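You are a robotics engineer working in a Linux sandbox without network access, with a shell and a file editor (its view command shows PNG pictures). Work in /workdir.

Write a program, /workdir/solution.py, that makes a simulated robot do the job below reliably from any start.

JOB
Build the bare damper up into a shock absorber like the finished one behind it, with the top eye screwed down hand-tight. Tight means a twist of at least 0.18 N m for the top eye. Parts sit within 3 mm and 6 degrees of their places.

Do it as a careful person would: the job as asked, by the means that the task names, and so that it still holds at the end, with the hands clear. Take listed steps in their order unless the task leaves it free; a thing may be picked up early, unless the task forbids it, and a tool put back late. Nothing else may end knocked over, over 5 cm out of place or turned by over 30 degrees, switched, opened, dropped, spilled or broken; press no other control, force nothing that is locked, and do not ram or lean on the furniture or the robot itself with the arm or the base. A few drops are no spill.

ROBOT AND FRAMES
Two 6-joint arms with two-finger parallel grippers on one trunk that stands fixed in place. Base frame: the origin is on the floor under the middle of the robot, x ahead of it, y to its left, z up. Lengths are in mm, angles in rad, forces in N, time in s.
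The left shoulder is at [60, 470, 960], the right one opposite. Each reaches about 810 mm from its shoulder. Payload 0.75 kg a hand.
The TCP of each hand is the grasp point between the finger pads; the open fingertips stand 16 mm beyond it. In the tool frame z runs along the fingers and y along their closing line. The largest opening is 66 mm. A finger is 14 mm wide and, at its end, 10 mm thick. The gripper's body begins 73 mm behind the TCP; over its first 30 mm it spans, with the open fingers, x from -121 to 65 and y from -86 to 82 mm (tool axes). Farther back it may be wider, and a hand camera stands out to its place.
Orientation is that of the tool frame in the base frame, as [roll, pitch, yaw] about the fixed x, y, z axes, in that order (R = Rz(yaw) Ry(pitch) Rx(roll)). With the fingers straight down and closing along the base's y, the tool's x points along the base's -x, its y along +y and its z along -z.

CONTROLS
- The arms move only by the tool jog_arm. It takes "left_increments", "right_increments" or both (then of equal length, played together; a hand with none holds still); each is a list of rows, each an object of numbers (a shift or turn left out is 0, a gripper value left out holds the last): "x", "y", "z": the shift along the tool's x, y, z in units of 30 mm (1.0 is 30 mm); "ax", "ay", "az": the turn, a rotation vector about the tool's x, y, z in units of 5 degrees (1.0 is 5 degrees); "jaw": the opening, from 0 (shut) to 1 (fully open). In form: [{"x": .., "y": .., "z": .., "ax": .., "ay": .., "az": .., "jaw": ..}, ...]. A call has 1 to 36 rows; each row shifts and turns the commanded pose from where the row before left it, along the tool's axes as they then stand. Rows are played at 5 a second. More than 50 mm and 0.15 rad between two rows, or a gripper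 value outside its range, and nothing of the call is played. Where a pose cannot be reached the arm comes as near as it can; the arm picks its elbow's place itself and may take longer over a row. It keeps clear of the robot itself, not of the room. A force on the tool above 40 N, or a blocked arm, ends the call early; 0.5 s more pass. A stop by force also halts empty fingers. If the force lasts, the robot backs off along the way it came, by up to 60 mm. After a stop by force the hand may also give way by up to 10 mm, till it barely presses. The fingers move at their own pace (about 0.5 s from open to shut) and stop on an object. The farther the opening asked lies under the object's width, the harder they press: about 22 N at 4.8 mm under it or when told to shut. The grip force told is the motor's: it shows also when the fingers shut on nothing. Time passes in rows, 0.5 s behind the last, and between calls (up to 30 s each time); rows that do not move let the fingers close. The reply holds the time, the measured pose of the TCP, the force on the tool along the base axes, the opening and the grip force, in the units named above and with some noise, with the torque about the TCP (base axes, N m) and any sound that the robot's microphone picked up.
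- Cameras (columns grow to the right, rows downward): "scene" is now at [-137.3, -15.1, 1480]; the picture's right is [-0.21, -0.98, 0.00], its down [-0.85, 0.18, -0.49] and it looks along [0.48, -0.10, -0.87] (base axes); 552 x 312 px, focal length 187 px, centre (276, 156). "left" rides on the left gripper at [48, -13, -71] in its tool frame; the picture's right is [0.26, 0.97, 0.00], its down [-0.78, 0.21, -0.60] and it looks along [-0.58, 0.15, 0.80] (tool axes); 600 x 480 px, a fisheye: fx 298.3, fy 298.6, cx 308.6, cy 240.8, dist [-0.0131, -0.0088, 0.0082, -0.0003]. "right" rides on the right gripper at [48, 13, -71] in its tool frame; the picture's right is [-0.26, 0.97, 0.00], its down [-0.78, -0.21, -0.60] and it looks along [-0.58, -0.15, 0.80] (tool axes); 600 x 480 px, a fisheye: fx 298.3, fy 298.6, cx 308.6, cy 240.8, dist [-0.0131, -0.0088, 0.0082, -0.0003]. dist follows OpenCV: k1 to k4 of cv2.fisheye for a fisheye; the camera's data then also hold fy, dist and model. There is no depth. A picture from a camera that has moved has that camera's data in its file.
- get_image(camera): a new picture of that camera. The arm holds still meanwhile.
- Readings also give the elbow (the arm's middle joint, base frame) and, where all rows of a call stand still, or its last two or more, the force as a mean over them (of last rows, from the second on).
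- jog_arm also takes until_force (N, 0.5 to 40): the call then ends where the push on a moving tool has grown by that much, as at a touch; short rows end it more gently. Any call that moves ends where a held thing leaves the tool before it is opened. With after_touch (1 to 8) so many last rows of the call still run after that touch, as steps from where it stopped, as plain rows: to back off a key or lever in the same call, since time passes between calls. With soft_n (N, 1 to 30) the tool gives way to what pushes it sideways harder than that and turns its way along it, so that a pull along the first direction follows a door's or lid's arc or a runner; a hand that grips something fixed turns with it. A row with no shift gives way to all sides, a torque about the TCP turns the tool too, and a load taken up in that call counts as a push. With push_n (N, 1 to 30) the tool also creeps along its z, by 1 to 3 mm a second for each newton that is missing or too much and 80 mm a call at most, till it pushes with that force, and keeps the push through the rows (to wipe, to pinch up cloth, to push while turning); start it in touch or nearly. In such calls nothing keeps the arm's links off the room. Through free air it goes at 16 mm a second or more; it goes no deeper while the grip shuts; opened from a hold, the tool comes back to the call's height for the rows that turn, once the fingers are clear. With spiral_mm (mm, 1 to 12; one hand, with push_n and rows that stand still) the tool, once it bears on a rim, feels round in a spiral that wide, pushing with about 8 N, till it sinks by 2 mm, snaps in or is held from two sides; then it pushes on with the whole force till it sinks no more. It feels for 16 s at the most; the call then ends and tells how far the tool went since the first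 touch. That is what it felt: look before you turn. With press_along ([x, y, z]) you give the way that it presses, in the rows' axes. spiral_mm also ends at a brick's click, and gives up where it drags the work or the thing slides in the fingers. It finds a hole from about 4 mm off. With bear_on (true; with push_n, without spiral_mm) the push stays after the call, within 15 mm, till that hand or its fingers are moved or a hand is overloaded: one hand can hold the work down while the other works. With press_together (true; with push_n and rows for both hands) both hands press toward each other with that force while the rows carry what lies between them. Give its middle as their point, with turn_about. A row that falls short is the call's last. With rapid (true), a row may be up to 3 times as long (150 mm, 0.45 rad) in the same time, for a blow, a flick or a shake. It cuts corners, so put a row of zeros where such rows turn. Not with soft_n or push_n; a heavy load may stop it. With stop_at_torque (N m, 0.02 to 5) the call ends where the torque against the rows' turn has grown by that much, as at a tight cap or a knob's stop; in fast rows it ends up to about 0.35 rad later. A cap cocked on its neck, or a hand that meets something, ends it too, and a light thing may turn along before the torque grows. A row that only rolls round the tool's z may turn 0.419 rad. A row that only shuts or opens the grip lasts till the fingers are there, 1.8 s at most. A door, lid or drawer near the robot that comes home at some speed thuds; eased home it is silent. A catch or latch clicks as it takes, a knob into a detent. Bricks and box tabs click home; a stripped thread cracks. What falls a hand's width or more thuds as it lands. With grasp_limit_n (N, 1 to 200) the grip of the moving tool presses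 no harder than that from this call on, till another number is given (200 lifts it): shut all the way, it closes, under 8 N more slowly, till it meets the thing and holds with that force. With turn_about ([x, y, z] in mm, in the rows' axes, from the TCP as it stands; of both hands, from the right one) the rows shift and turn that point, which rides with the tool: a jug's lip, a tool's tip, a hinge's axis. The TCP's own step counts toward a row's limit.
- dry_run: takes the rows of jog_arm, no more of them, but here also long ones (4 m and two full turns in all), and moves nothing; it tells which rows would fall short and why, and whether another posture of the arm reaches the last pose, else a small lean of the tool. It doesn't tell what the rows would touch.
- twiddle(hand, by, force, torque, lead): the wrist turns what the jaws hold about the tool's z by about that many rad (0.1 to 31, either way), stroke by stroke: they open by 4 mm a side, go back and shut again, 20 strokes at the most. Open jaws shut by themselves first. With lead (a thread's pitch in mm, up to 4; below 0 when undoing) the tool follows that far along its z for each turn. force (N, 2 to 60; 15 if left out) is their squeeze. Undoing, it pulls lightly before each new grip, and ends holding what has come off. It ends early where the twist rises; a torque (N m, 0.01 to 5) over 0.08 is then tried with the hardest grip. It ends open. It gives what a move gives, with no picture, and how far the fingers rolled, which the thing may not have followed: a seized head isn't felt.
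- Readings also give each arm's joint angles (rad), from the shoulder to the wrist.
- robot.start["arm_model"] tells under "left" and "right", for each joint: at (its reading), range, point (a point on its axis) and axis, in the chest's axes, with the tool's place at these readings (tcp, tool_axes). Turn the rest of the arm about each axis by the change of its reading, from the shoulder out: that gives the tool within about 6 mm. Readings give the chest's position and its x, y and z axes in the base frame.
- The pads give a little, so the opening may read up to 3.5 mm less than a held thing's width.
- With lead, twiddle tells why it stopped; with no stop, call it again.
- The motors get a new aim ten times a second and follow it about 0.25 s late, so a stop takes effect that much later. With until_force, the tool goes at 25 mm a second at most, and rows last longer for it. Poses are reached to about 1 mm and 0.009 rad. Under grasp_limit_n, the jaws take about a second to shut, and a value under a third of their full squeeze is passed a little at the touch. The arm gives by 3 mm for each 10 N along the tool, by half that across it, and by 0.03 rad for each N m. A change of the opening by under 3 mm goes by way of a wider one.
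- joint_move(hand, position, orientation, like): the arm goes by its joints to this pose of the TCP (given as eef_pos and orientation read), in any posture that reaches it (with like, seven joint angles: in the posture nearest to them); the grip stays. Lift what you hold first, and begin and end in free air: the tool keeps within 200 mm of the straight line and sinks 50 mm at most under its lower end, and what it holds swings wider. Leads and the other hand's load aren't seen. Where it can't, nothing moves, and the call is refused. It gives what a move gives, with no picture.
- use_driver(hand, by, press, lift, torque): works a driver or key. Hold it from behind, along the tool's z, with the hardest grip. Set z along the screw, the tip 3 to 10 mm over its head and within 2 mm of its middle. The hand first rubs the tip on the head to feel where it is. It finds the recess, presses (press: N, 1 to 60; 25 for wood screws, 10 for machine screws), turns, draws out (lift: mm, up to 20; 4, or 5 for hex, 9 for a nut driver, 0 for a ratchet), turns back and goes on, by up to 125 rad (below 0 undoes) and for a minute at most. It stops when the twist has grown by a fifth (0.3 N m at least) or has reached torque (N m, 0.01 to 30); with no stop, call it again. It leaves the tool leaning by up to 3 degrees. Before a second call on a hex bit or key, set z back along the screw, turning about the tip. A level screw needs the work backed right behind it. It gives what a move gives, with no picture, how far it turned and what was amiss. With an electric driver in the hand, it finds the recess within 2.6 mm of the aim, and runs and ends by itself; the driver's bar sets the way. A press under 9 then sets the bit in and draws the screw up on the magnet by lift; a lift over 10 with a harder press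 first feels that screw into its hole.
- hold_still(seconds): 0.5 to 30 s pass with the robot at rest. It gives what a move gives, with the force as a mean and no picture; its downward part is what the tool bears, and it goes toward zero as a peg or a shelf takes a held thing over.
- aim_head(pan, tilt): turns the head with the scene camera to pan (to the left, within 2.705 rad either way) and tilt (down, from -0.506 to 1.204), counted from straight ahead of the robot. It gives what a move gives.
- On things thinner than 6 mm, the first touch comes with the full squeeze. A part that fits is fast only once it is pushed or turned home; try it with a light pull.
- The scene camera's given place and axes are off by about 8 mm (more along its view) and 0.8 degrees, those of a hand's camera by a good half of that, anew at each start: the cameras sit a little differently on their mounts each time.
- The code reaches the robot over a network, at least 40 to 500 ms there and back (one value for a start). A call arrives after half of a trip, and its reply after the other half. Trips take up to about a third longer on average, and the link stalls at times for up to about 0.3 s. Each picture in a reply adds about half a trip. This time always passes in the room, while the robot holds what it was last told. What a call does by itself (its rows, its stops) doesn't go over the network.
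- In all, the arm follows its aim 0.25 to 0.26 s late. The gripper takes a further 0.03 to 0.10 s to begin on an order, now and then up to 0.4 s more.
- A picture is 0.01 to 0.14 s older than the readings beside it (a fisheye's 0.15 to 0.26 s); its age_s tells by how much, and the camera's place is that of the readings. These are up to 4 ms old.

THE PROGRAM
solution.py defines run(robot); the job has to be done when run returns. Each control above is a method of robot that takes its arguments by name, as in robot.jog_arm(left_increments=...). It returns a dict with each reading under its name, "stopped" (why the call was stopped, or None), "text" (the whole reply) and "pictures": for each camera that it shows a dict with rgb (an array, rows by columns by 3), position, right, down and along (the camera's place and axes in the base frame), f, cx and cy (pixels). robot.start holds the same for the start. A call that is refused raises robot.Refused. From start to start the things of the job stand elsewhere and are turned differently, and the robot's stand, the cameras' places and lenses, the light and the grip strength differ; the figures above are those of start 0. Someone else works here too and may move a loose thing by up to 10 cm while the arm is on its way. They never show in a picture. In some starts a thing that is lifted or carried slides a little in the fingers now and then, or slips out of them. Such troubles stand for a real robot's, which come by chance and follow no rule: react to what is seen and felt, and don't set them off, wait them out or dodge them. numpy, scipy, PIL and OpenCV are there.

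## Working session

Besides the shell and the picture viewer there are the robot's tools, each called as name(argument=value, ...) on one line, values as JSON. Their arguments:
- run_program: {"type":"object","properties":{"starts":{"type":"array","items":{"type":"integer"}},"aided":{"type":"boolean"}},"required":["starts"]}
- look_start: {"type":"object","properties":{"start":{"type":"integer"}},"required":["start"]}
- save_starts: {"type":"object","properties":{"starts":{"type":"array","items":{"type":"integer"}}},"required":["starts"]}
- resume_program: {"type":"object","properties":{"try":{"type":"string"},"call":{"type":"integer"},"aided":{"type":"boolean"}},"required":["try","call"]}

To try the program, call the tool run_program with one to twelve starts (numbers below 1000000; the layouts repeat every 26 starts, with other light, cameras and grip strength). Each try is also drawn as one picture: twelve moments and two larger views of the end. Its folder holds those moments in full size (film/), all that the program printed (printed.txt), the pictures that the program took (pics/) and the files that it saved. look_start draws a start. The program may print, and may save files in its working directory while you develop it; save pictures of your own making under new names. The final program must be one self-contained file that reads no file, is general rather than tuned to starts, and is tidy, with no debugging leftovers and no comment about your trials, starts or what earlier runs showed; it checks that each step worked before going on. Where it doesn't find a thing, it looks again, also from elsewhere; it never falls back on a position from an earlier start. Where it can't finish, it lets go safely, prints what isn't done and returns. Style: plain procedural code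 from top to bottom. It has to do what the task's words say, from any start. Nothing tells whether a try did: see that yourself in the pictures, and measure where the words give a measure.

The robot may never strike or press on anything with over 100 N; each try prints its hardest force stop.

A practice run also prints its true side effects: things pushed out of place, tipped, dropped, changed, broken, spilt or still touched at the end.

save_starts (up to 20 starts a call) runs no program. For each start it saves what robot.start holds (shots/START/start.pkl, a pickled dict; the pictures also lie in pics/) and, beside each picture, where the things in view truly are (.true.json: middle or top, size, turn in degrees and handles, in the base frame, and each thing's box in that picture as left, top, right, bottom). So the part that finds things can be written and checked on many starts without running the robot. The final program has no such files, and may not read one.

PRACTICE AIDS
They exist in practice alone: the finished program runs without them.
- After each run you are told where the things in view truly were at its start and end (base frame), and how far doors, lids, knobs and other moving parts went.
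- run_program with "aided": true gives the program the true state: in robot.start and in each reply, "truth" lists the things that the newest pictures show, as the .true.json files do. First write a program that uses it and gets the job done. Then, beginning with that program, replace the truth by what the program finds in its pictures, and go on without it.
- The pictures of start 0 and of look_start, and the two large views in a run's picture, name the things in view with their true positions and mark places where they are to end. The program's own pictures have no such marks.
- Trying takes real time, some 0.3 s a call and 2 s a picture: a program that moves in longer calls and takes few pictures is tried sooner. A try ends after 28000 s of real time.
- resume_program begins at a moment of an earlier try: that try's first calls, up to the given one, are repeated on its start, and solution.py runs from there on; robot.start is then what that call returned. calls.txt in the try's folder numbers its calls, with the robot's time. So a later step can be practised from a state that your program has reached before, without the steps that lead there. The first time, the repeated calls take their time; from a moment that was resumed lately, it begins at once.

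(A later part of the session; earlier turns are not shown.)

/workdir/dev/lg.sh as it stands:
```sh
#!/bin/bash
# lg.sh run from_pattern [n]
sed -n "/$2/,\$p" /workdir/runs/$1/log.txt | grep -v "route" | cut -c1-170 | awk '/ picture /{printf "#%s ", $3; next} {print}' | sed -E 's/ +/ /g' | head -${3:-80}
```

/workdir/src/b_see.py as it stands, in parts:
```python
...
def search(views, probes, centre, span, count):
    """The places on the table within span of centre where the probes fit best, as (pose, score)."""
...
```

```bash
cd /workdir; dev/lg.sh 025_start5 "checkpoint top eye" 40; echo ------; dev/lg.sh 025_start2 "checkpoint top eye" 30; echo -----; dev/lg.sh 025_start15 "checkpoint top eye" 30; echo ----; dev/lg.sh 025_start8 "checkpoint spring" 30
```

```text
313.7 checkpoint top eye call 105
313.7 === plan top eye 0.10 left 0.00 3.60
321.9 truth [('eye', [490.0, 189.0, 754.0], -83.0, 0)]
#29 321.9 close look top eye [-1.28 2.24 0.92 -0.01 -0. 0.72] 0.70
325.5 truth [('eye', [490.0, 189.0, 754.0], -83.0, 0)]
#30 325.5 close look top eye [ 0.07 0.06 1.77 -0.03 -0.18 1.22] 0.62
331.6 gripped top eye 30.00 22.60
334.0 jog left {} stopped in row 9 (left hand): the held thing left the tool; the commanded pose is now the measured one {}
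338.6 truth [('eye', [464.0, 187.0, 741.0], -77.0, 91)]
#31 338.6 damper left 0.72 [-0.7 -2.84 1.08 -0.25 0.12 -0.03]
338.6 candidate top eye [456.87 178.05 729.53] 136.30 1.02 0.57
338.6 candidate top eye [487.44 66.59 730.19] 145.19 0.70 0.15
338.6 candidate top eye [597.17 278.41 729.68] -2.01 0.68 0.42
338.6 candidate top eye [562.15 279.9 730.15] -1.28 0.66 0.50
338.6 candidate top eye [527.62 282.25 730.27] 0.35 0.63 0.45
338.6 candidate top eye [400.38 288.5 729.62] -5.58 0.62 0.40
338.6 === plan top eye 0.03 left 0.00 -43.70
344.8 truth [('eye', [464.0, 187.0, 741.0], -77.0, 91)]
#32 344.8 close look top eye [-2.52 2.57 -2.22 -0.04 -0.01 6.37] 0.41
348.1 truth [('eye', [464.0, 187.0, 741.0], -77.0, 91)]
#33 348.1 damper left 0.71 [-0.1 -1.01 0.3 -0.15 -0.15 0.03]
348.1 candidate top eye [460.51 176.7 729.29] -9.82 1.04 0.52
348.1 candidate top eye [563.05 279.92 729.8 ] -1.82 0.70 0.44
348.1 candidate top eye [440.73 75.52 730.09] 90.44 0.70 0.04
348.1 candidate top eye [500.58 283.44 729.28] -1.15 0.66 0.48
348.1 candidate top eye [359.07 290.9 729.66] 174.75 0.61 0.45
348.1 candidate top eye [482.22 284.23 729.97] -0.70 0.61 0.45
348.1 === plan top eye 0.07 left 0.00 -9.82
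353.8 truth [('eye', [464.0, 187.0, 741.0], -77.0, 91)]
#34 353.8 close look top eye [ 1.36 -3.9 -3.1 -0.08 0.02 19.6 ] 0.45
357.7 truth [('eye', [464.0, 187.0, 741.0], -77.0, 91)]
#35 357.7 damper left 0.73 [-0.76 -0.84 -0.08 -0.09 0.02 0.04]
357.7 candidate top eye [465.16 176.23 729.94] 171.42 1.02 0.53
357.7 candidate top eye [448.18 76.53 730.21] -4.32 0.70 0.07
357.7 candidate top eye [564.49 280.1 729.85] -2.22 0.69 0.44
357.7 candidate top eye [536.94 281.19 729.98] 179.09 0.66 0.50
357.7 candidate top eye [501.97 283.46 729.61] -1.09 0.64 0.47
357.7 candidate top eye [368.38 290.16 729.58] 176.95 0.62 0.43
357.7 === plan top eye 0.07 left 0.00 -8.58
364.2 truth [('eye', [464.0, 187.0, 741.0], -77.0, 91)]
------
316.3 checkpoint top eye call 106
316.3 === plan top eye 0.36 left 0.00 -55.04
327.6 truth [('eye', [351.0, 165.0, 754.0], -53.0, 0)]
#30 327.6 close look top eye [-1.39 0.76 -0.2 -0.09 -0.03 1.2 ] 0.76
331.4 truth [('eye', [351.0, 165.0, 754.0], -53.0, 0)]
#31 331.4 close look top eye [ 0.91 -0.07 1.04 -0.13 -0.11 -0.16] 0.76
337.0 gripped top eye 21.00 27.70
339.9 jog left {} stopped in row 11 (left hand): the held thing left the tool; the commanded pose is now the measured one {}
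343.3 truth [('eye', [347.0, 168.0, 754.0], -52.0, 0)]
#32 343.3 damper left 0.79 [-0.21 -0.74 1.46 -0.06 -0.21 -0.22]
343.3 candidate top eye [354.21 156.82 729.19] 127.83 1.05 0.69
343.3 === plan top eye 0.06 left 0.00 -52.17
347.3 truth [('eye', [347.0, 168.0, 754.0], -52.0, 0)]
#33 347.3 close look top eye [-0.26 -0.19 -0.09 -0.08 -0.03 -0.85] 0.77
351.0 truth [('eye', [347.0, 168.0, 754.0], -52.0, 0)]
#34 351.0 close look top eye [-0.2 0.65 0.96 -0.23 -0.05 -0.83] 0.75
357.0 gripped top eye 21.10 27.70
362.5 truth [('eye', [331.0, 49.0, 973.0], -55.0, 1)]
#35 362.5 in hand top eye [ 1.26 -0.04 1.2 -0.1 -0.39 0.51] [ 1.41 0.04 32.43] 0.67 21.10
362.5 damper left 0.67 [-0.56 0.99 -0.21 0.09 0.1 0.18]
366.6 aimed [ 0.48 -0.56 0. ]
366.6 aim foot [ -0.76 0.1 196.05] tip [-0.06 -0.08] F [ 1.76 -0.77 3.1 ]
374.2 aim foot [ -1.33 0.32 186.79] tip [-0.11 0.21] F [ 9.12 -0.92 6.7 ]
381.8 wiggled foot [ -0.46 0.6 186.4 ] tip [0.17 0.02] F [-11.11 0.8 3. ]
381.8 truth [('eye', [330.0, 50.0, 938.0], -55.0, 0)]
#36 381.8 in hand top eye [ 0.4 0.02 0.57 -0.05 -0.48 -0.04] [ 1.81 0.01 31.85] 0.71 21.10
381.8 seen foot [ -0.86 0.58 186.97] tip [-0.31 0.06] F [-11.11 0.8 3. ]
391.8 truth [('eye', [330.0, 50.0, 938.0], -55.0, 0)]
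#37 391.8 damper left 0.64 [ 0.8 0.5 2.26 0.06 -0.12 -0. ]
391.8 seat top eye [ -0.24 0.45 183.89 0.47 0.53 122.41] 0.75
-----
312.8 checkpoint top eye call 105
312.8 === plan top eye 0.05 right 0.00 44.92
323.0 truth [('eye', [446.0, -106.0, 754.0], -130.0, 0)]
#29 323.0 close look top eye [ 0.19 2.27 -1.62 -0.19 -0. 2.1 ] 0.73
327.4 truth [('eye', [446.0, -106.0, 754.0], -130.0, 0)]
#30 327.4 close look top eye [-0.95 -0.02 1.06 -0.09 -0.01 -0.24] 0.64
333.2 gripped top eye 20.50 24.70
335.7 jog right {} stopped in row 9 (right hand): the held thing left the tool; the commanded pose is now the measured one {}
340.0 truth [('eye', [443.0, -108.0, 754.0], -132.0, 0)]
#31 340.0 damper right 0.68 [ 0.49 0.34 -0. -0.04 -0.28 -0.06]
340.0 candidate top eye [ 455.27 -111.73 729.47] 44.12 1.09 0.73
340.0 === plan top eye 0.10 right 0.00 44.12
347.0 truth [('eye', [443.0, -108.0, 754.0], -132.0, 0)]
#32 347.0 close look top eye [ 0.52 1.3 -1.38 -0.05 0.04 2.11] 0.72
351.1 truth [('eye', [443.0, -108.0, 754.0], -132.0, 0)]
#33 351.1 close look top eye [-1.72 0.71 0.69 -0.02 0.03 0.24] 0.68
357.0 gripped top eye 20.80 25.30
362.4 truth [('eye', [334.0, -98.0, 968.0], -125.0, 0)]
#34 362.4 in hand top eye [-0.94 0.16 2.28 0.03 0.31 -0.2 ] [-0.04 0.16 31.2 ] 0.61 20.80
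362.4 damper right 0.70 [-0.63 0.47 0.82 0.32 -0.04 -0.03]
367.4 aimed [0.52 0.98 0. ]
367.4 aim foot [ -0.4 0.18 198.85] tip [0.11 0.01] F [ 0.74 -0.31 2.7 ]
375.1 aim foot [ -0.97 0.44 186.5 ] tip [ 0.11 -0.05] F [5.42 0.01 4.4 ]
382.9 wiggled foot [ -0.51 0.18 186.51] tip [0.22 0. ] F [-7.63 0.56 4.1 ]
382.9 truth [('eye', [330.0, -100.0, 938.0], -125.0, 0)]
#35 382.9 in hand top eye [-0.24 -0.06 0.7 -0.06 0.04 -0. ] [ 0.19 0.1 30.49] 0.61 20.80
382.9 seen foot [ -0.76 0.12 187.21] tip [ 0.18 -0.06] F [-7.63 0.56 4.1 ]
391.0 wiggled foot [ -0.48 0.56 186.34] tip [0.3 0.05] F [-7.83 0.67 10.3 ]
391.0 truth [('eye', [330.0, -100.0, 938.0], -125.0, 0)]
#36 391.0 in hand top eye [-0.09 -0.03 0.22 -0.03 0.3 0.02] [ 0.28 0.08 30.27] 0.68 20.80
----
208.4 checkpoint spring call 66
208.4 === plan spring 1.73 left 22.00 -48.00
221.3 truth [('spring', [435.0, 95.0, 787.0], -55.0, 0)]
#20 221.3 close look spring [ -0.35 0.29 0.8 0.12 -0.08 -10.44] 0.61
225.7 truth [('spring', [435.0, 95.0, 787.0], -55.0, 0)]
#21 225.7 close look spring [-0.02 -0.44 0.22 0.08 -0.28 11.52] 0.61
232.3 gripped spring 48.20 33.00
235.4 jog left {} stopped in row 11 (left hand): the held thing left the tool; the commanded pose is now the measured one {}
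238.8 truth [('spring', [431.0, 99.0, 787.0], -56.0, 0)]
#22 238.8 damper left 0.66 [ 1.6 0.24 0.62 -0.31 -0.41 -0.01]
238.8 candidate spring [423.44 102.02 730.64] -50.21 1.37 0.58
238.8 candidate spring [435.22 84.04 730.28] -93.05 1.08 0.19
238.8 === plan spring 1.39 left 22.00 -48.00
243.1 truth [('spring', [431.0, 99.0, 787.0], -56.0, 0)]
#23 243.1 close look spring [-0.22 0.08 1.14 0.08 -0.09 4.43] 0.61
247.5 truth [('spring', [431.0, 99.0, 787.0], -56.0, 0)]
#24 247.5 close look spring [ 0.22 0.11 0.24 0.01 -0.28 -8.93] 0.62
254.0 gripped spring 48.30 33.20
260.2 truth [('spring', [332.0, -52.0, 993.0], -71.0, 1)]
#25 260.2 in hand spring [ 0.33 0.11 -0.14 0.23 -0.61 1.07] [35.11 0.08 90.35] 0.46 48.30
260.2 damper left 0.60 [-1.82 2.2 -1.9 -0.44 0.34 0.1 ]
264.0 down foot [ -3.52 -0.63 180.33] tip [-1.18 -0.1 ] F [16.24 0.44 -1. ]
266.8 down foot [ -2.93 -1.46 153.12] tip [-1.12 -0.39] F [16.14 -0.21 -0.3 ]
269.5 down foot [ -1.84 1.33 131.86] tip [-0.49 0.19] F [11. 0.49 0.4 ]
272.8 down foot [ -3.95 -0.04 104.46] tip [-1.01 -0.1 ] F [0.98 0.17 1.1 ]
275.5 down foot [-3.01 0.74 76.55] tip [-1.06 0.07] F [0.99 0.62 1.1 ]
278.3 down foot [ 0.59 -0.59 55.29] tip [-0.26 -0.09] F [ 6.04 -0.25 8.3 ]
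288.8 truth [('spring', [330.0, -51.0, 839.0], -71.0, 0)]
#26 288.8 damper left 0.68 [-0.83 0.51 1.65 -0.07 -0.08 -0.26]
288.8 seat spring [ 0.03 -1.42 51.9 0.19 0.07 -72.33] 0.52
```

```bash
cd /workdir; dev/lg.sh 025_start6 "checkpoint collar" 70; echo ------; dev/lg.sh 025_start13 "checkpoint top eye" 75
```

```text
 74.5 checkpoint collar call 23
 74.5 === plan collar 4.54 right 22.00 36.00
 99.6 truth [('collar', [383.0, 45.0, 739.0], 56.0, 0)]
#9 99.6 close look collar [-3.08 -1.77 -0.51 0.09 0.12 0.09] 0.63
103.5 truth [('collar', [383.0, 45.0, 739.0], 56.0, 0)]
#10 103.5 close look collar [-0. -0.73 1.4 -0.07 0.23 -0.78] 0.56
108.5 gripped collar 49.90 25.90
115.0 truth [('collar', [429.0, -47.0, 947.0], 70.0, 0)]
#11 115.0 in hand collar [1.08 0.77 0.51 0.29 0.29 0.01] [ 5.83 0.01 16.38] 0.56 49.90
115.0 damper right 0.66 [-1.43 0. 0.41 0.03 0.05 0.04]
119.6 truth [('collar', [430.0, -49.0, 872.0], 71.0, 0)]
#12 119.6 in hand collar [-0.2 0.02 0.15 0.18 0.11 0.01] [ 5.91 0.13 16.18] 0.57 49.90
119.6 damper right 0.66 [-0.5 -0.04 -0.68 0.11 0.06 0.29]
123.1 aimed [-1.1 0.32 -0. ]
127.7 aimed [-1.16 2.1 -0. ]
132.3 aimed [ 1.37 -1.26 -0. ]
137.2 aimed [ 0.79 -1.49 -0. ]
137.2 aim foot [ -0.68 -1.55 118.53] tip [-0.22 -0.13] F [ 0.2 -0.74 3.2 ]
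144.9 wiggled foot [ -1.77 -0.02 105.41] tip [0.09 0.18] F [-0.66 -0.14 2.2 ]
144.9 truth [('collar', [430.0, -51.0, 843.0], 72.0, 0)]
#13 144.9 in hand collar [ 0.02 -0.08 -0.02 -0.09 0.03 0.01] [ 5.95 0.06 16.18] 0.59 49.90
144.9 seen foot [ -1.8 -0.09 105.39] tip [0.01 0.12] F [-0.66 -0.14 2.2 ]
147.2 down foot [-0.58 -0.64 98.18] tip [0.06 0.05] F [-10.48 -0.19 9.4 ]
154.8 truth [('collar', [430.0, -50.0, 835.0], 72.0, 1)]
#14 154.8 in hand collar [-0.31 -0.19 0.09 -0.05 0.15 0.01] [ 6.25 0.08 15.96] 0.60 49.80
154.8 felt foot [ 0.07 -0.14 98.01] tip [ 0.29 -0.08] F [-22.49 -0.05 20.1 ]
157.5 down foot [-0.25 -0.11 98.3 ] tip [ 0.12 -0.06] F [-21.38 0.33 10.5 ]
165.1 truth [('collar', [430.0, -50.0, 835.0], 72.0, 1)]
#15 165.1 in hand collar [-0.06 -0.04 0.02 -0.02 0.04 0.01] [ 6.3 0.08 15.91] 0.60 49.80
165.1 felt foot [ 0.65 -0.8 98.72] tip [ 0.37 -0.02] F [-26.25 0.08 20.3 ]
169.5 truth [('collar', [432.0, -47.0, 870.0], 73.0, 1)]
#16 169.5 in hand collar [ 0.06 0.09 -0.07 0.16 -0.06 0.02] [ 6.23 0.12 16.01] 0.58 49.80
169.5 damper right 0.65 [ 0.38 -0.19 -0.17 0.16 -0.01 0.13]
171.5 truth [('collar', [432.0, -49.0, 872.0], 73.0, 1)]
#17 171.5 in hand collar [-0.01 0.02 0.04 0.05 -0.01 0.01] [ 6.22 0.13 15.98] 0.58 49.80
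171.5 damper right 0.66 [-0.43 -0.27 -0.81 0.11 0.04 0.13]
176.2 aimed [ 0.58 -0.76 -0. ]
176.2 aim foot [ -0.23 -0.92 115.68] tip [ 0.04 -0.08] F [1.55 0.46 2.9 ]
183.8 wiggled foot [ -1.21 0.27 103.99] tip [-0.38 0.35] F [-6.33 -0.58 1.7 ]
183.8 truth [('collar', [430.0, -50.0, 840.0], 72.0, 0)]
#18 183.8 in hand collar [-0.05 -0.13 0.01 -0.32 0.23 -0. ] [ 6.31 0.06 15.93] 0.60 49.80
183.8 seen foot [ -1.32 0.19 104.01] tip [-0.76 0.22] F [-6.33 -0.58 1.7 ]
186.4 down foot [ 0.15 -0.7 99.49] tip [-0.2 -0.04] F [-8.65 0.89 16.1 ]
194.1 truth [('collar', [430.0, -50.0, 822.0], 72.0, 0)]
#19 194.1 in hand collar [-0.19 -0.01 0.22 0.11 -0.08 0. ] [ 6.38 0.16 15.66] 0.47 49.80
194.1 felt foot [-0.23 0.21 85.98] tip [0.23 0.21] F [-12.07 0.19 9.2 ]
204.0 truth [('collar', [430.0, -50.0, 783.0], 76.0, 0)]
#20 204.0 damper right 0.72 [-0.16 -0.78 0.25 -0.12 0.09 0.06]
204.0 seat collar [-0.44 -0.54 44.13 0.11 -0.95 -0.93] 0.61
204.0 seat collar [-0.49 -0.54 44.72 1.14 -1.5 -1.03] 0.62
204.0 checkpoint bump stop call 65
204.0 === plan bump stop 1.99 right 32.00 24.00
212.4 truth [('stop', [567.0, -71.0, 741.0], -123.0, 0)]
#21 212.4 close look bump stop [-2.7 0.6 2.3 0.03 -0.09 -0.12] 0.78
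215.6 truth [('stop', [567.0, -71.0, 741.0], -123.0, 0)]
#22 215.6 close look bump stop [-0.59 -0.02 0.24 0. -0.08 1.07] 0.69
220.2 gripped bump stop 24.60 26.70
226.2 truth [('stop', [435.0, -47.0, 955.0], -97.0, 1)]
#23 226.2 in hand bump stop [ 1.05 0.36 0.25 0.58 -1.19 -0. ] [ 5.55 -0.07 17.43] 0.60 24.60
226.2 damper right 0.62 [-0.26 -1.27 -1.51 -0.33 0.19 0. ]
230.5 aimed [ 1.02 -0.89 0. ]
235.3 aimed [-0.19 0.31 -0. ]
235.3 aim foot [ 0.11 0.35 194.01] tip [ 0.31 -0.14] F [0.51 0.17 3.2 ]
243.0 wiggled foot [ -0.56 0.03 180.15] tip [-0.47 0.43] F [-5.54 -0.14 0.7 ]
243.0 truth [('stop', [430.0, -50.0, 918.0], -97.0, 2)]
#24 243.0 in hand bump stop [-0.17 0.17 0.07 -0.2 -0.58 -0.02] [ 5.6 0.16 17.33] 0.57 24.60
243.0 seen foot [ -0.65 0.25 180.22] tip [-0.01 0.03] F [-5.54 -0.14 0.7 ]
245.9 down foot [ -0.82 -0.22 158.87] tip [-0.19 -0.21] F [-1.74 1.27 3.8 ]
248.3 down foot [ -0.77 0.64 136.67] tip [-0.45 -0.06] F [-3.59 0.39 4.6 ]
250.7 down foot [ -0.88 0.19 117.92] tip [-0.09 -0.04] F [-7.84 0.5 11.3 ]
------
325.5 checkpoint top eye call 114
325.5 === plan top eye 2.67 right 22.00 55.54
337.9 truth [('eye', [455.0, -71.0, 754.0], 56.0, 0)]
#32 337.9 close look top eye [ 0.35 0.12 0.8 -0.15 0.11 -0.23] 0.68
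342.0 truth [('eye', [455.0, -71.0, 754.0], 56.0, 0)]
#33 342.0 close look top eye [-0.5 0.49 1.79 -0.27 0.05 -0.29] 0.60
348.2 gripped top eye 20.60 32.70
355.1 truth [('eye', [411.0, 55.0, 953.0], 56.0, 1)]
#34 355.1 in hand top eye [-1.78 0.26 0. 0.42 0.8 -0.49] [14.79 0.26 33.31] 0.59 20.60
355.1 damper right 0.59 [-1.25 -0.26 -0.39 -0.31 -0.03 -0.03]
359.1 aimed [-1.91 0.14 -0. ]
363.5 aimed [-0.39 -0.8 -0. ]
363.5 aim foot [ -2.38 -0.12 195.63] tip [-0.35 -0.04] F [12.26 0.06 0.3 ]
371.1 aim foot [ -1.44 -0.48 188.71] tip [ 0.11 -0.15] F [11.56 0.55 -1. ]
378.7 wiggled foot [ -1.2 -1.31 191.23] tip [0.28 0.09] F [-11.65 -0.62 -3.6 ]
378.7 truth [('eye', [411.0, 56.0, 943.0], 56.0, 0)]
#35 378.7 in hand top eye [ 0.06 0.64 0.01 0.8 -0.31 -0.57] [14.73 0.9 33.32] 0.55 20.60
378.7 seen foot [ -1.14 -0.67 191.25] tip [0.6 0.89] F [-11.65 -0.62 -3.6 ]
386.7 wiggled foot [ 0.07 0.47 190.18] tip [0.78 0.07] F [-11.95 -0.29 -0.8 ]
386.7 truth [('eye', [410.0, 58.0, 940.0], 56.0, 2)]
#36 386.7 in hand top eye [-1.12 -0.18 -0.19 -0.13 2.68 0.12] [15.84 0.74 33.06] 0.53 20.60
386.7 seen foot [ -1.05 0.31 189.97] tip [-1.9 -0.02] F [-11.95 -0.29 -0.8 ]
389.3 truth [('eye', [409.0, 56.0, 959.0], 56.0, 2)]
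#37 389.3 in hand top eye [-0.27 -0.39 0.78 -0.54 -1.75 0.31] [15.76 0.34 32.24] 0.57 20.60
389.3 damper right 0.59 [ 0.1 0.96 1.12 -0.06 -0.12 0.05]
393.1 aimed [-0.01 -0.43 -0. ]
393.1 aim foot [ -1.86 -0.23 193.21] tip [-0.09 -0.22] F [19.8 -0.15 1.5 ]
408.4 aim foot [ -0.25 -0.23 198.7 ] tip [0.59 0.05] F [-10.96 0.04 -1.6 ]
416.0 wiggled foot [ 5.1 1.3 193.98] tip [1.8 0.1] F [11.43 0.12 10.8 ]
416.0 truth [('eye', [411.0, 64.0, 945.0], 57.0, 1)]
#38 416.0 in hand top eye [ 0.13 0.15 -0.45 0.15 1.45 -0.03] [15.82 0.49 32.7 ] 0.58 20.60
416.0 seen foot [ 5.25 1.45 193.54] tip [0.35 0.26] F [11.43 0.12 10.8 ]
418.5 truth [('eye', [411.0, 61.0, 957.0], 56.0, 1)]
#39 418.5 in hand top eye [-0.22 -0.1 0.27 -0.13 -0.5 0.04] [15.91 0.39 32.37] 0.58 20.60
418.5 damper right 0.55 [ 0.36 0.45 1.59 -0.06 -0.11 0.08]
423.4 aimed [ 0.47 -0.57 0. ]
423.4 aim foot [ -1.71 -0.71 198.13] tip [ 0.08 -0.08] F [ 3.16 -0.43 2.8 ]
431.1 aim foot [ -2.31 -0.56 186.08] tip [-0.27 0.14] F [8.82 0.46 5.4 ]
438.7 wiggled foot [ -2.18 -0.55 185.8 ] tip [-0.32 0.16] F [-9.32 -1.52 3.8 ]
438.7 truth [('eye', [410.0, 57.0, 938.0], 56.0, 0)]
#40 438.7 in hand top eye [ 0.49 0.45 -0.47 0.75 0.97 0.1 ] [15.65 0.84 32.99] 0.53 20.60
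438.7 seen foot [ -1.69 -0.11 185.33] tip [-1.29 0.91] F [-9.32 -1.52 3.8 ]
449.4 truth [('eye', [410.0, 57.0, 938.0], 56.0, 0)]
#41 449.4 damper right 0.64 [ 0.73 -1.2 0.14 -0.17 -0.11 -0.06]
449.4 seat top eye [ 0.28 -0.62 184.78 0.98 1.24 11.48] 0.68
449.4 seat top eye [ 0.8 -1.37 197.13 -1.18 12. 11.37] 0.37
449.4 checkpoint screw call 152
469.3 friction 0.10
474.1 shut tool [ 0.12 -0.05 213.01] lean [0.05 0.05] q5 -1.86 F [11.4, -13.0, -0.1] twist -0.03 w 20.90 [([410.0, 57.0, 938.0], 56.0)]
481.7 turn tool [ -0.58 -0.71 213.19] lean [ 0.3 -0.29] q5 1.59 F [7.1, -9.0, 0.7] twist 0.11 w 20.90 [([410.0, 57.0, 937.0], -141.0)]
487.2 shut tool [ -0.02 0.02 214.39] lean [ 0.24 -0.19] q5 -1.54 F [2.2, -2.6, 0.6] twist -0.09 w 20.80 [([410.0, 57.0, 937.0], -141.0)]
493.8 turn tool [ 0.15 0.41 213.79] lean [ 0.27 -0.16] q5 1.59 F [3.2, -3.2, -0.2] twist 0.15 w 20.80 [([410.0, 57.0, 936.0], 40.0)]
499.9 shut tool [ -0.51 -0.63 213.79] lean [ 0.1 -0.38] q5 -1.54 F [-7.3, 9.2, -6.0] twist -0.01 w 20.80 [([410.0, 57.0, 936.0], 40.0)]
507.3 turn tool [ 0.13 0.43 212.65] lean [ 0.24 -0.12] q5 1.59 F [8.5, -10.0, 0.4] twist 0.15 w 20.80 [([410.0, 57.0, 936.0], -140.0)]
513.0 shut tool [ -0.2 -0.39 214.39] lean [ 0.19 -0.31] q5 -1.54 F [-0.4, -0.3, 1.0] twist -0.08 w 20.70 [([410.0, 57.0, 936.0], -141.0)]
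520.4 turn tool [ -0.43 -0.58 213.19] lean [ 0.35 -0.25] q5 1.59 F [9.4, -11.7, 3.9] twist 0.13 w 20.70 [([410.0, 57.0, 935.0], 40.0)]
526.6 shut tool [ -0.22 -0.36 213.19] lean [ 0.19 -0.31] q5 -1.54 F [5.3, -7.0, -0.5] twist 0.04 w 20.70 [([410.0, 57.0, 935.0], 39.0)]
532.0 turn tool [ 0.15 0.41 213.37] lean [ 0.35 -0.25] q5 1.59 F [-1.7, 0.6, 0.2] twist 0.12 w 20.70 [([410.0, 57.0, 935.0], -140.0)]
537.4 shut tool [ -0.37 -0.81 214.76] lean [ 0.28 -0.6 ] q5 -1.54 F [11.0, -12.7, 4.6] twist -0.00 w 20.60 [([410.0, 57.0, 935.0], -141.0)]
544.0 turn tool [ -0.67 -0.29 213.67] lean [ 0.35 -0.25] q5 1.59 F [-1.1, 0.7, 0.1] twist 0.15 w 20.60 [([410.0, 57.0, 934.0], 40.0)]
549.3 shut tool [ -0.23 -0.35 212.59] lean [ 0.19 -0.31] q5 -1.54 F [-8.1, 8.4, -2.1] twist -0.04 w 20.80 [([410.0, 57.0, 934.0], 40.0)]
556.7 turn tool [ -0.68 -0.28 213.37] lean [ 0.35 -0.25] q5 1.59 F [1.3, -2.1, -0.1] twist 0.15 w 20.80 [([410.0, 57.0, 933.0], -140.0)]
561.9 shut tool [ 0.04 -0.68 213.38] lean [ 0.33 -0.48] q5 -1.54 F [11.7, -13.0, 4.5] twist 0.04 w 20.70 [([410.0, 57.0, 933.0], -140.0)]
568.4 turn tool [ -0.39 -0.01 212.65] lean [ 0.51 -0.27] q5 1.59 F [4.6, -3.9, -0.5] twist 0.21 w 20.70 [([410.0, 57.0, 933.0], 40.0)]
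574.0 shut tool [ -0.19 -0.4 214.45] lean [ 0.33 -0.48] q5 -1.54 F [0.0, 0.3, 0.8] twist 0.02 w 20.80 [([410.0, 57.0, 933.0], 40.0)]
575.2 jog left {'stop_at_torque': 0.22} stopped in row 3 (left hand): the torque grew by the amount asked; the commanded pose is now the measured one {}
575.2 turn tool [ -0.46 -0.35 214.45] lean [ 0.37 -0.34] q5 -1.34 F [-7.6, 11.3, -0.4] twist -0.47 w 20.90 [([410.0, 57.0, 933.0], 27.0)]
576.6 tighten -1.32 0.42 0.10 20.90
578.0 tighten -1.28 0.54 0.10 20.90
591.7 truth [('eye', [410.0, 57.0, 933.0], 25.0, 0)]
#42 591.7 damper left 0.66 [-0.12 0.74 -1.46 -0.04 0.17 0.19]
591.7 seat top eye [ -0.85 -0.83 180.74 1.02 1.63 158.93] 0.70
591.7 seat top eye [ -0.71 -0.73 180.83 0.69 1.82 158.99] 0.70
```

```bash
cd /workdir; cat dev/vz.py dev/load.py dev/t13.py; python3 dev/vz.py 025_start5:31,025_start5:32,025_start5:33,023_start13:37,023_start13:38,023_start13:39 2>&1 | tail -3
```

```text
# vz.py run:n,run:n ... [size] : crops about the in-hand area, raw and with overlay
import pickle,sys,cv2,numpy as np
ims=[]; cache={}
S=int(sys.argv[2]) if len(sys.argv)>2 else 200
for item in sys.argv[1].split(','):
    run,n=item.split(':'); V=cache.setdefault(run,None) or pickle.load(open(f'/workdir/runs/{run}/views.pkl','rb')); cache[run]=V
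    v=V[int(n)]; c=v['marks'][0].mean(0) if v['marks'] else np.array([300,240]); x0=int(np.clip(c[0]-S/2,0,600-S)); y0=int(np.clip(c[1]-S/2,0,480-S)); k=400/S
    im=cv2.resize(v['rgb'][y0:y0+S,x0:x0+S],(400,400),interpolation=cv2.INTER_CUBIC); o=im.copy()
    for P in v['marks'][:1]:
        for u in P: cv2.circle(o,(int(((u[0]-x0+.5)*k-.5)*16),int(((u[1]-y0+.5)*k-.5)*16)),14,(0,255,0),-1,cv2.LINE_AA,4)
    im=im[::-1,::-1].copy(); cv2.putText(im,item,(5,20),0,.6,(255,255,0),2); ims.append(np.vstack([im,o[::-1,::-1]]))
cv2.imwrite('/tmp/m.png',np.hstack(ims)[...,::-1])
import pickle, re, sys, json, numpy as np, glob, os
SRC='/workdir/src/'
def code(extra=('f_work.py','g_screw.py')):
    g={}
    exec(''.join(open(SRC+f).read() for f in ('a_geom.py','z_dbg.py','b_see.py','c_find.py','d_move.py','e_start.py')+tuple(extra)),g); return g
def views(g,run):
    V=pickle.load(open(f'/workdir/runs/{run}/views.pkl','rb')); cv2=g['cv2']
    for v in V:
        v['soft']=cv2.GaussianBlur(16*np.sqrt(v['rgb'].astype(np.float32)+8),(0,0),0.6)
        v['free']=g['clear_of_fingers'](v,v['mount'],v['opening']) if v.get('hand') else np.ones(v['rgb'].shape[:2],np.float32)
        v['screens']=[]
    return V
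def truth(start):
    out={}
    for f in glob.glob(f'/workdir/shots/{start%26}/**/*.true.json',recursive=True):
        d=json.load(open(f))
        for t in (d if isinstance(d,list) else d.get('things',[])): out[t['name']]=t
    return out
from load import *
import time
g=code(); now=g['now']; g['note']=lambda *a:None
N={'collar':'spring collar','bump stop':'yellow bump stop','spring':'red shock spring','cap':'black spring cap','top eye':'top eye'}
for run in sys.argv[1:]:
    if not os.path.exists(f'/workdir/runs/{run}/state_collar.pkl'): continue
    V=views(g,run); st=pickle.load(open(f'/workdir/runs/{run}/state_collar.pkl','rb'))[1]; vars(now).update(st); now.loose={}; now.last_seen={}
    W=[v for v in V if v.get('hand')][:8]; T=truth(int(run.split('start')[1])); t=time.time(); log=[]
    g['note']=lambda *a: log.append(a)
    for n in ("spring","bump stop","cap","collar","top eye"): g['locate'](n,W,now.damper[:3,3],340)
    print(run,'%.1fs'%(time.time()-t),{n:(np.round(np.linalg.norm(now.loose[n][:2,3]-T[N[n]]['centre'][:2])) if n in now.loose and N[n] in T else n in now.loose) for n in N})
    for n in N:
        print('   ',n,[(round(float(a[4]),2),round(float(a[5]),2)) for a in log if a[1]==n])
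```

```bash
cd /workdir; cat dev/vw.py; python3 dev/vw.py 025_start5 31,32,33,34,35,36 0; cp /tmp/m.png /tmp/m2.png
```

```text
import pickle,sys,cv2,numpy as np
sys.path.insert(0,'/workdir/dev'); from mont import mont
V=pickle.load(open(f'/workdir/runs/{sys.argv[1]}/views.pkl','rb')); ims=[]
for n in map(int,sys.argv[2].split(',')):
    v=V[n]; im=cv2.resize(v['rgb'],None,fx=2,fy=2,interpolation=cv2.INTER_CUBIC)
    if len(sys.argv)<4 or sys.argv[3]!='0':
      for P in v['marks']:
        for u in P: cv2.circle(im,(int((u[0]*2+.5)*16),int((u[1]*2+.5)*16)),12,(0,255,0),-1,cv2.LINE_AA,4)
    if v.get('hand'): im=im[::-1,::-1].copy()
    im=cv2.resize(im,(800,640),interpolation=cv2.INTER_AREA); cv2.putText(im,str(n),(10,30),0,1,(255,255,0),2); ims.append(im)
mont(ims,2 if len(ims)<5 else 3)
```

View /tmp/m2.png

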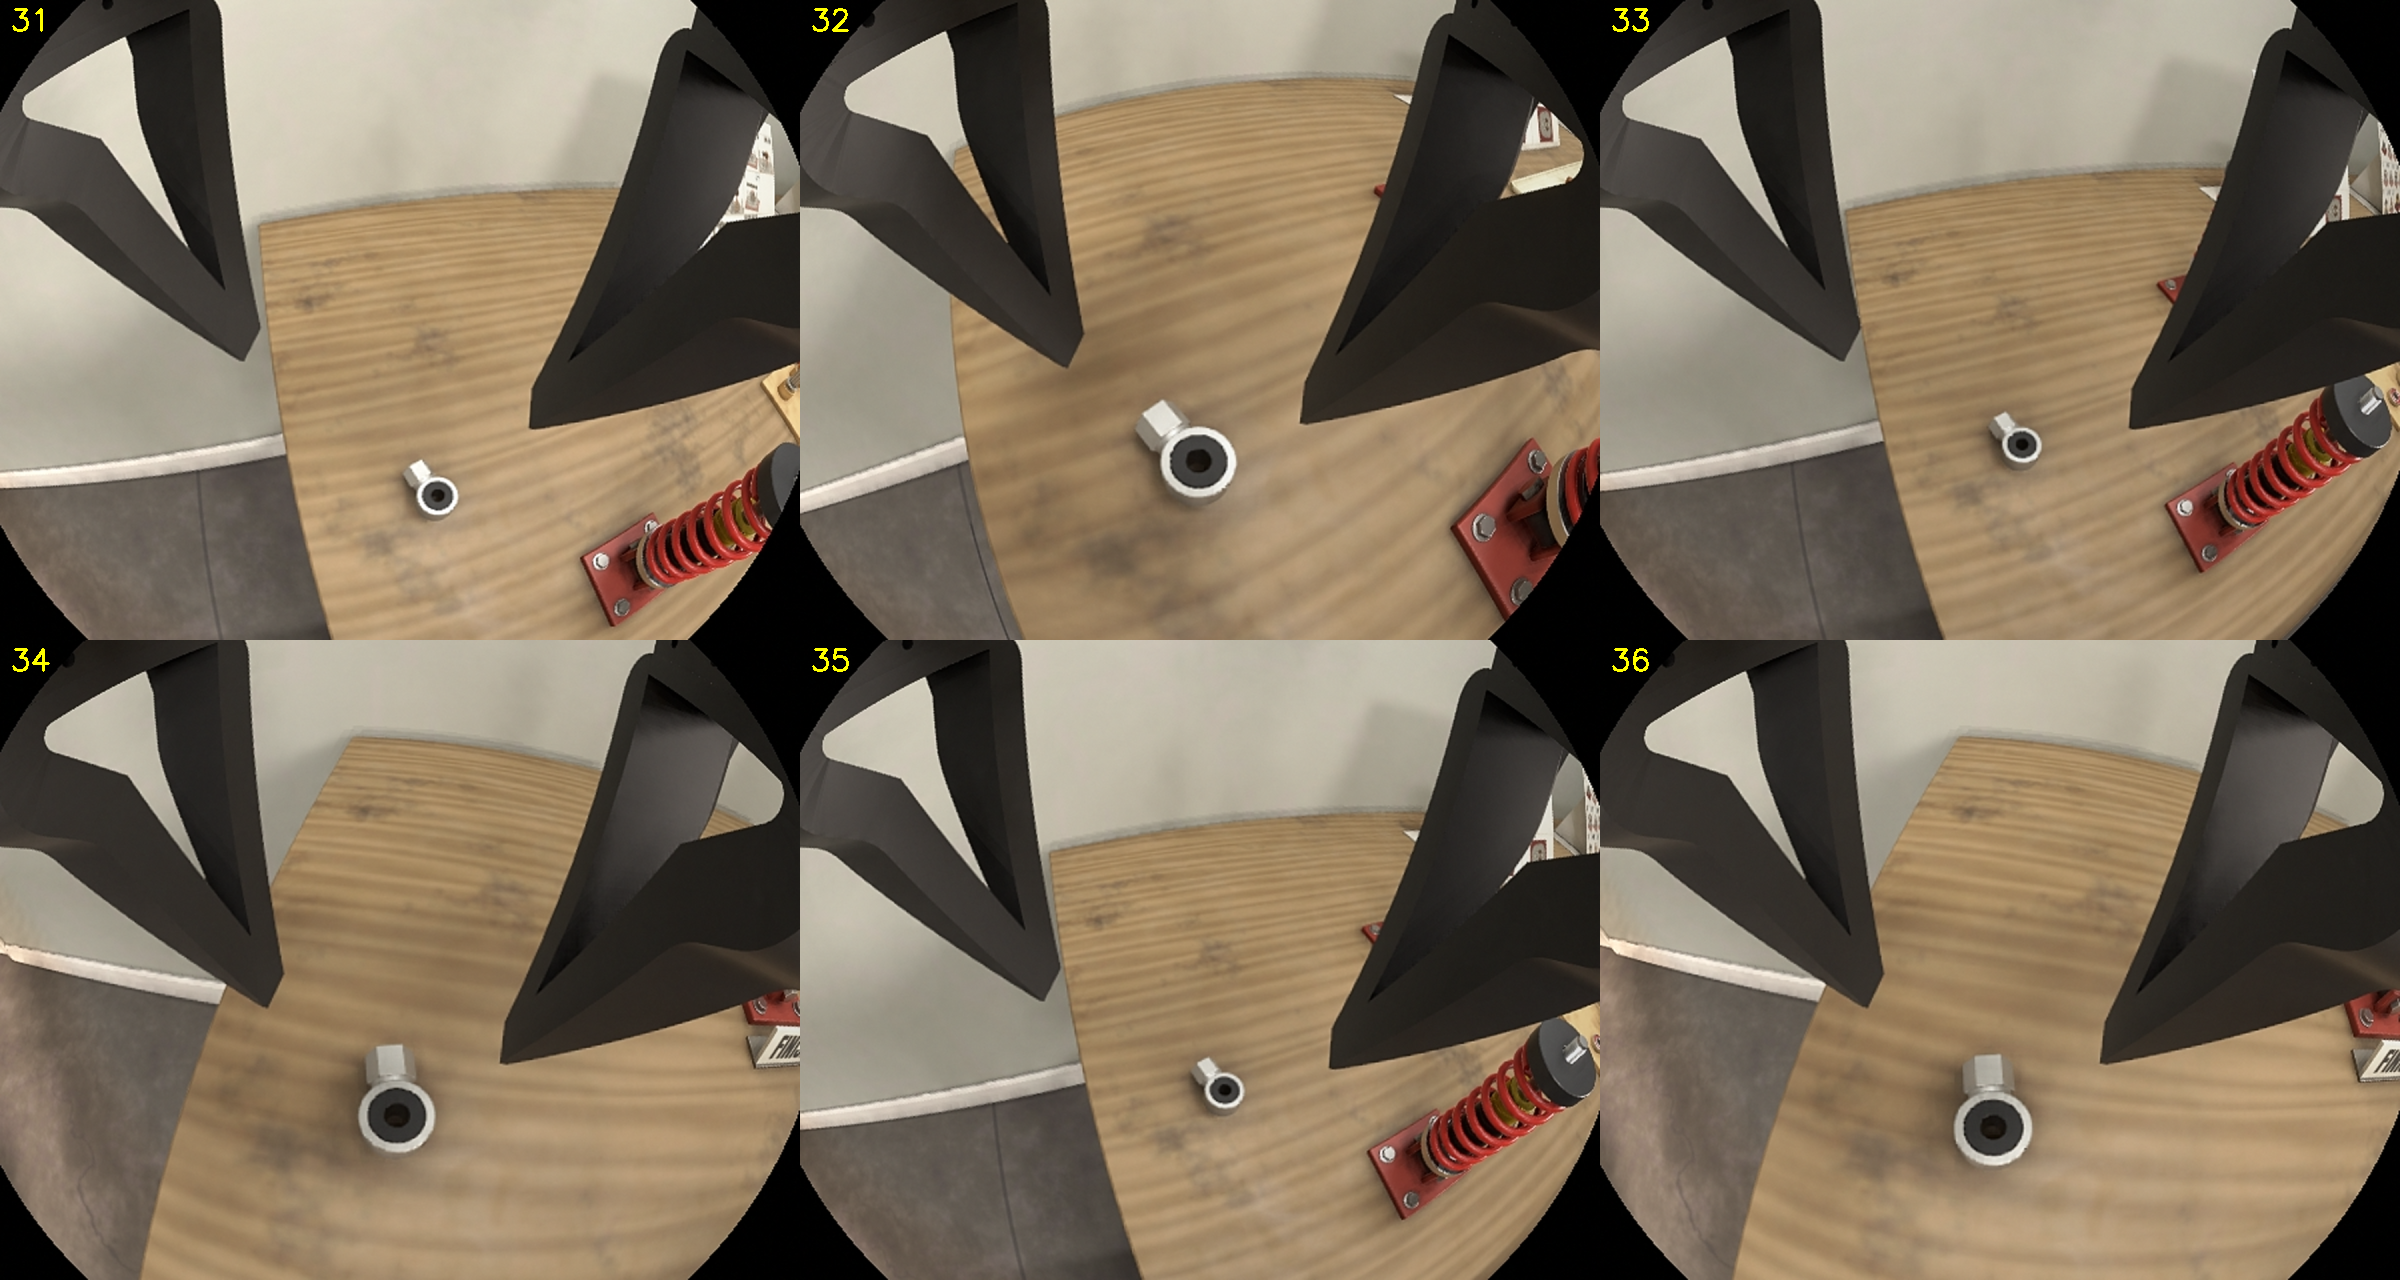

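```bash
cd /workdir/dev; python3 t13.py 025_start0 025_start2 025_start3 025_start5 025_start6 025_start8 025_start11 025_start12 025_start13 025_start14 025_start15 025_start17 2>&1 | cut -c1-170 | sed 's/np.float64//g'
```

```text
025_start0 5.1s {'collar': (21.0), 'bump stop': (13.0), 'spring': (12.0), 'cap': (16.0), 'top eye': (21.0)}
    collar [(1.01, 0.09), (1.01, 0.8)]
    bump stop [(0.88, 0.83)]
    spring [(1.23, 0.59), (0.79, 0.06), (0.7, 0.11)]
    cap [(1.27, 0.84)]
    top eye [(0.98, 0.69), (0.8, 0.26)]
025_start2 3.7s {'collar': (10.0), 'bump stop': (14.0), 'spring': (13.0), 'cap': (13.0), 'top eye': (12.0)}
    collar [(1.08, 0.71), (0.94, 0.23)]
    bump stop [(0.88, 0.78)]
    spring [(1.26, 0.67)]
    cap [(1.25, 0.74)]
    top eye [(1.01, 0.7), (0.83, 0.18)]
025_start3 4.5s {'collar': (16.0), 'bump stop': (15.0), 'spring': (16.0), 'cap': (19.0), 'top eye': (18.0)}
    collar [(0.96, 0.13), (0.68, 0.68), (0.46, 0.06), (0.43, 0.26)]
    bump stop [(0.73, 0.8)]
    spring [(1.18, 0.65)]
    cap [(1.27, 0.79)]
    top eye [(0.89, 0.57), (0.83, 0.25), (0.55, 0.18), (0.54, 0.28)]
025_start5 4.4s {'collar': (13.0), 'bump stop': (13.0), 'spring': (14.0), 'cap': (8.0), 'top eye': (17.0)}
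    collar [(1.01, 0.77), (0.97, 0.33)]
    bump stop [(0.78, 0.83)]
    spring [(1.16, 0.63), (0.73, 0.25)]
    cap [(1.28, 0.82)]
    top eye [(0.98, 0.69), (0.82, 0.27)]
025_start6 4.0s {'collar': (16.0), 'bump stop': (15.0), 'spring': (15.0), 'cap': (20.0), 'top eye': (17.0)}
    collar [(1.12, 0.68), (0.92, 0.22)]
    bump stop [(0.7, 0.78)]
    spring [(1.28, 0.56), (0.75, 0.04)]
    cap [(1.19, 0.82)]
    top eye [(1.03, 0.67), (0.84, 0.33)]
025_start8 4.4s {'collar': (8.0), 'bump stop': (7.0), 'spring': (8.0), 'cap': (11.0), 'top eye': (9.0)}
    collar [(1.04, 0.66), (0.92, 0.19)]
    bump stop [(0.94, 0.79)]
    spring [(1.18, 0.58), (0.68, 0.16), (0.68, 0.06)]
    cap [(1.19, 0.81)]
    top eye [(0.91, 0.6), (0.8, 0.26), (0.55, 0.33), (0.51, 0.09)]
025_start11 4.7s {'collar': (16.0), 'bump stop': (6.0), 'spring': (17.0), 'cap': (8.0), 'top eye': (12.0)}
    collar [(1.09, 0.76), (0.92, 0.08)]
    bump stop [(0.81, 0.82)]
    spring [(1.22, 0.6), (0.75, 0.22), (0.73, 0.18)]
    cap [(1.23, 0.77)]
    top eye [(1.02, 0.64), (0.77, 0.27), (0.71, 0.45), (0.67, 0.45), (0.66, 0.46)]
025_start12 6.0s {'collar': (26.0), 'bump stop': (20.0), 'spring': (32.0), 'cap': (19.0), 'top eye': (24.0)}
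    collar [(0.98, 0.7), (0.88, 0.37)]
    bump stop [(0.87, 0.8)]
    spring [(1.21, 0.64), (0.82, 0.06)]
    cap [(1.26, 0.83)]
    top eye [(1.02, 0.63), (0.83, 0.39), (0.62, 0.31), (0.6, 0.53), (0.59, 0.27)]
025_start13 4.7s {'collar': (7.0), 'bump stop': (7.0), 'spring': (7.0), 'cap': (7.0), 'top eye': (10.0)}
    collar [(1.13, 0.68), (0.88, 0.24)]
    bump stop [(0.87, 0.82)]
    spring [(1.19, 0.69)]
    cap [(1.34, 0.82)]
    top eye [(0.98, 0.64), (0.82, 0.38), (0.6, 0.14), (0.59, 0.18), (0.59, 0.18), (0.57, 0.18)]
025_start14 3.7s {'collar': (16.0), 'bump stop': (12.0), 'spring': (9.0), 'cap': (14.0), 'top eye': (28.0)}
    collar [(1.03, 0.66), (0.96, 0.26)]
    bump stop [(0.61, 0.82)]
    spring [(1.2, 0.62), (0.83, 0.25)]
    cap [(1.23, 0.81)]
    top eye [(0.92, 0.65), (0.75, 0.25), (0.61, 0.19), (0.59, 0.09), (0.59, 0.15)]
025_start15 4.4s {'collar': (3.0), 'bump stop': (13.0), 'spring': (20.0), 'cap': (8.0), 'top eye': (14.0)}
    collar [(0.98, 0.76), (0.84, 0.25)]
    bump stop [(0.96, 0.81)]
    spring [(1.19, 0.67)]
    cap [(1.24, 0.82)]
    top eye [(0.99, 0.56), (0.78, 0.35), (0.7, 0.49), (0.55, 0.17), (0.51, 0.17), (0.51, 0.3)]
025_start17 3.6s {'collar': (10.0), 'bump stop': (9.0), 'spring': (4.0), 'cap': (11.0), 'top eye': (6.0)}
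    collar [(1.14, 0.77)]
    bump stop [(0.65, 0.79)]
    spring [(1.2, 0.63)]
    cap [(1.23, 0.77)]
    top eye [(0.96, 0.59), (0.79, 0.2), (0.51, 0.19), (0.48, 0.14)]
```

```bash
cd /workdir; for r in runs/025_* runs/023_*; do grep -H -E "close look|in hand" $r/log.txt | awk -v r=$r '{print}' | sed -E 's/ +/ /g' > /tmp/x.txt; python3 - "$r" <<'E'
import re,sys
r=sys.argv[1]; out=[]
for l in open('/tmp/x.txt'):
    m=re.search(r'close look (.*?) \[(.*?)\] ([-\d.]+)',l)
    if m and float(m.group(3))<0.5: out.append(('CL',m.group(1),m.group(3)))
    m=re.search(r'in hand (.*?) \[(.*?)\] \[.*?\] ([-\d.]+)',l)
    if m:
        v=list(map(float,m.group(2).split()))
        if max(map(abs,v[:3]))>3 or max(map(abs,v[3:5]))>3 or float(m.group(3))<0.42: out.append(('IH',m.group(1),[round(x) for x in v[:5]],m.group(3)))
print(r[5:],out)
E
done | cut -c1-700
```

```text
025_start0 []
025_start11 []
025_start12 [('IH', 'spring', [-1, 1, -3, 0, 0], '0.58'), ('IH', 'cap', [0, 0, -3, 0, 0], '0.75')]
025_start13 [('IH', 'bump stop', [0, 0, -7, 0, -1], '0.69'), ('IH', 'bump stop', [0, 0, 0, -1, 3], '0.65')]
025_start14 []
025_start15 []
025_start17 [('IH', 'collar', [0, 0, 0, -1, -5], '0.57')]
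025_start2 [('IH', 'spring', [1, -1, -3, 0, 0], '0.62')]
025_start3 []
025_start5 [('IH', 'bump stop', [0, 0, 0, 3, 4], '0.62'), ('CL', 'top eye', '0.41'), ('CL', 'top eye', '0.45'), ('CL', 'top eye', '0.44'), ('CL', 'top eye', '0.38'), ('CL', 'top eye', '0.41'), ('CL', 'top eye', '0.43')]
025_start6 []
025_start8 [('CL', 'top eye', '0.48'), ('IH', 'top eye', [-1, -2, 0, -5, 2], '0.50')]
023_start0 [('CL', 'spring', '0.02'), ('IH', 'cap', [1, 0, -10, 0, -1], '0.79'), ('IH', 'top eye', [-6, 0, 2, 0, 12], '0.64'), ('IH', 'top eye', [-6, 0, 1, 0, 12], '0.68'), ('IH', 'top eye', [-6, 0, 2, 0, 12], '0.63'), ('IH', 'top eye', [-6, 0, 2, 0, 12], '0.65'), ('IH', 'top eye', [-5, 0, 0, 0, 12], '0.66'), ('IH', 'top eye', [-6, 0, 2, 0, 12], '0.62')]
023_start13 [('IH', 'top eye', [10, -1, 2, -2, -20], '0.54'), ('IH', 'top eye', [6, 0, 0, 0, -10], '0.55'), ('CL', 'top eye', '0.19'), ('CL', 'top eye', '0.33'), ('CL', 'top eye', '0.37'), ('CL', 'top eye', '0.35'), ('CL', 'top eye', '0.35'), ('CL', 'top eye', '0.36')]
023_start16 [('IH', 'cap', [-1, -1, 0, -3, 5], '0.75'), ('IH', 'top eye', [0, 5, 1, 8, 0], '0.65'), ('IH', 'top eye', [0, 4, 1, 6, 1], '0.66'), ('IH', 'top eye', [-2, 5, 2, 9, 3], '0.72'), ('IH', 'top eye', [0, 4, 1, 6, 1], '0.66')]
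023_start22 [('CL', 'collar', '0.01'), ('IH', 'collar', [0, 0, 0, 2, 4], '0.60'), ('IH', 'top eye', [-2, 4, 1, 7, 3], '0.66')]
023_start25 [('CL', 'collar', '0.02'), ('IH', 'top eye', [-1, 3, 1, 5, 1], '0.68'), ('IH', 'top eye', [0, 3, 1, 5, 0], '0.66'), ('IH', 'top eye', [-1, 5, 2, 8, 1], '0.65')]
023_start7 [('IH', 'bump stop', [2, 2, 1, 3, -3], '0.61'), ('IH', 'top eye', [-3, 0, 0, 0, 4], '0.52')]
```

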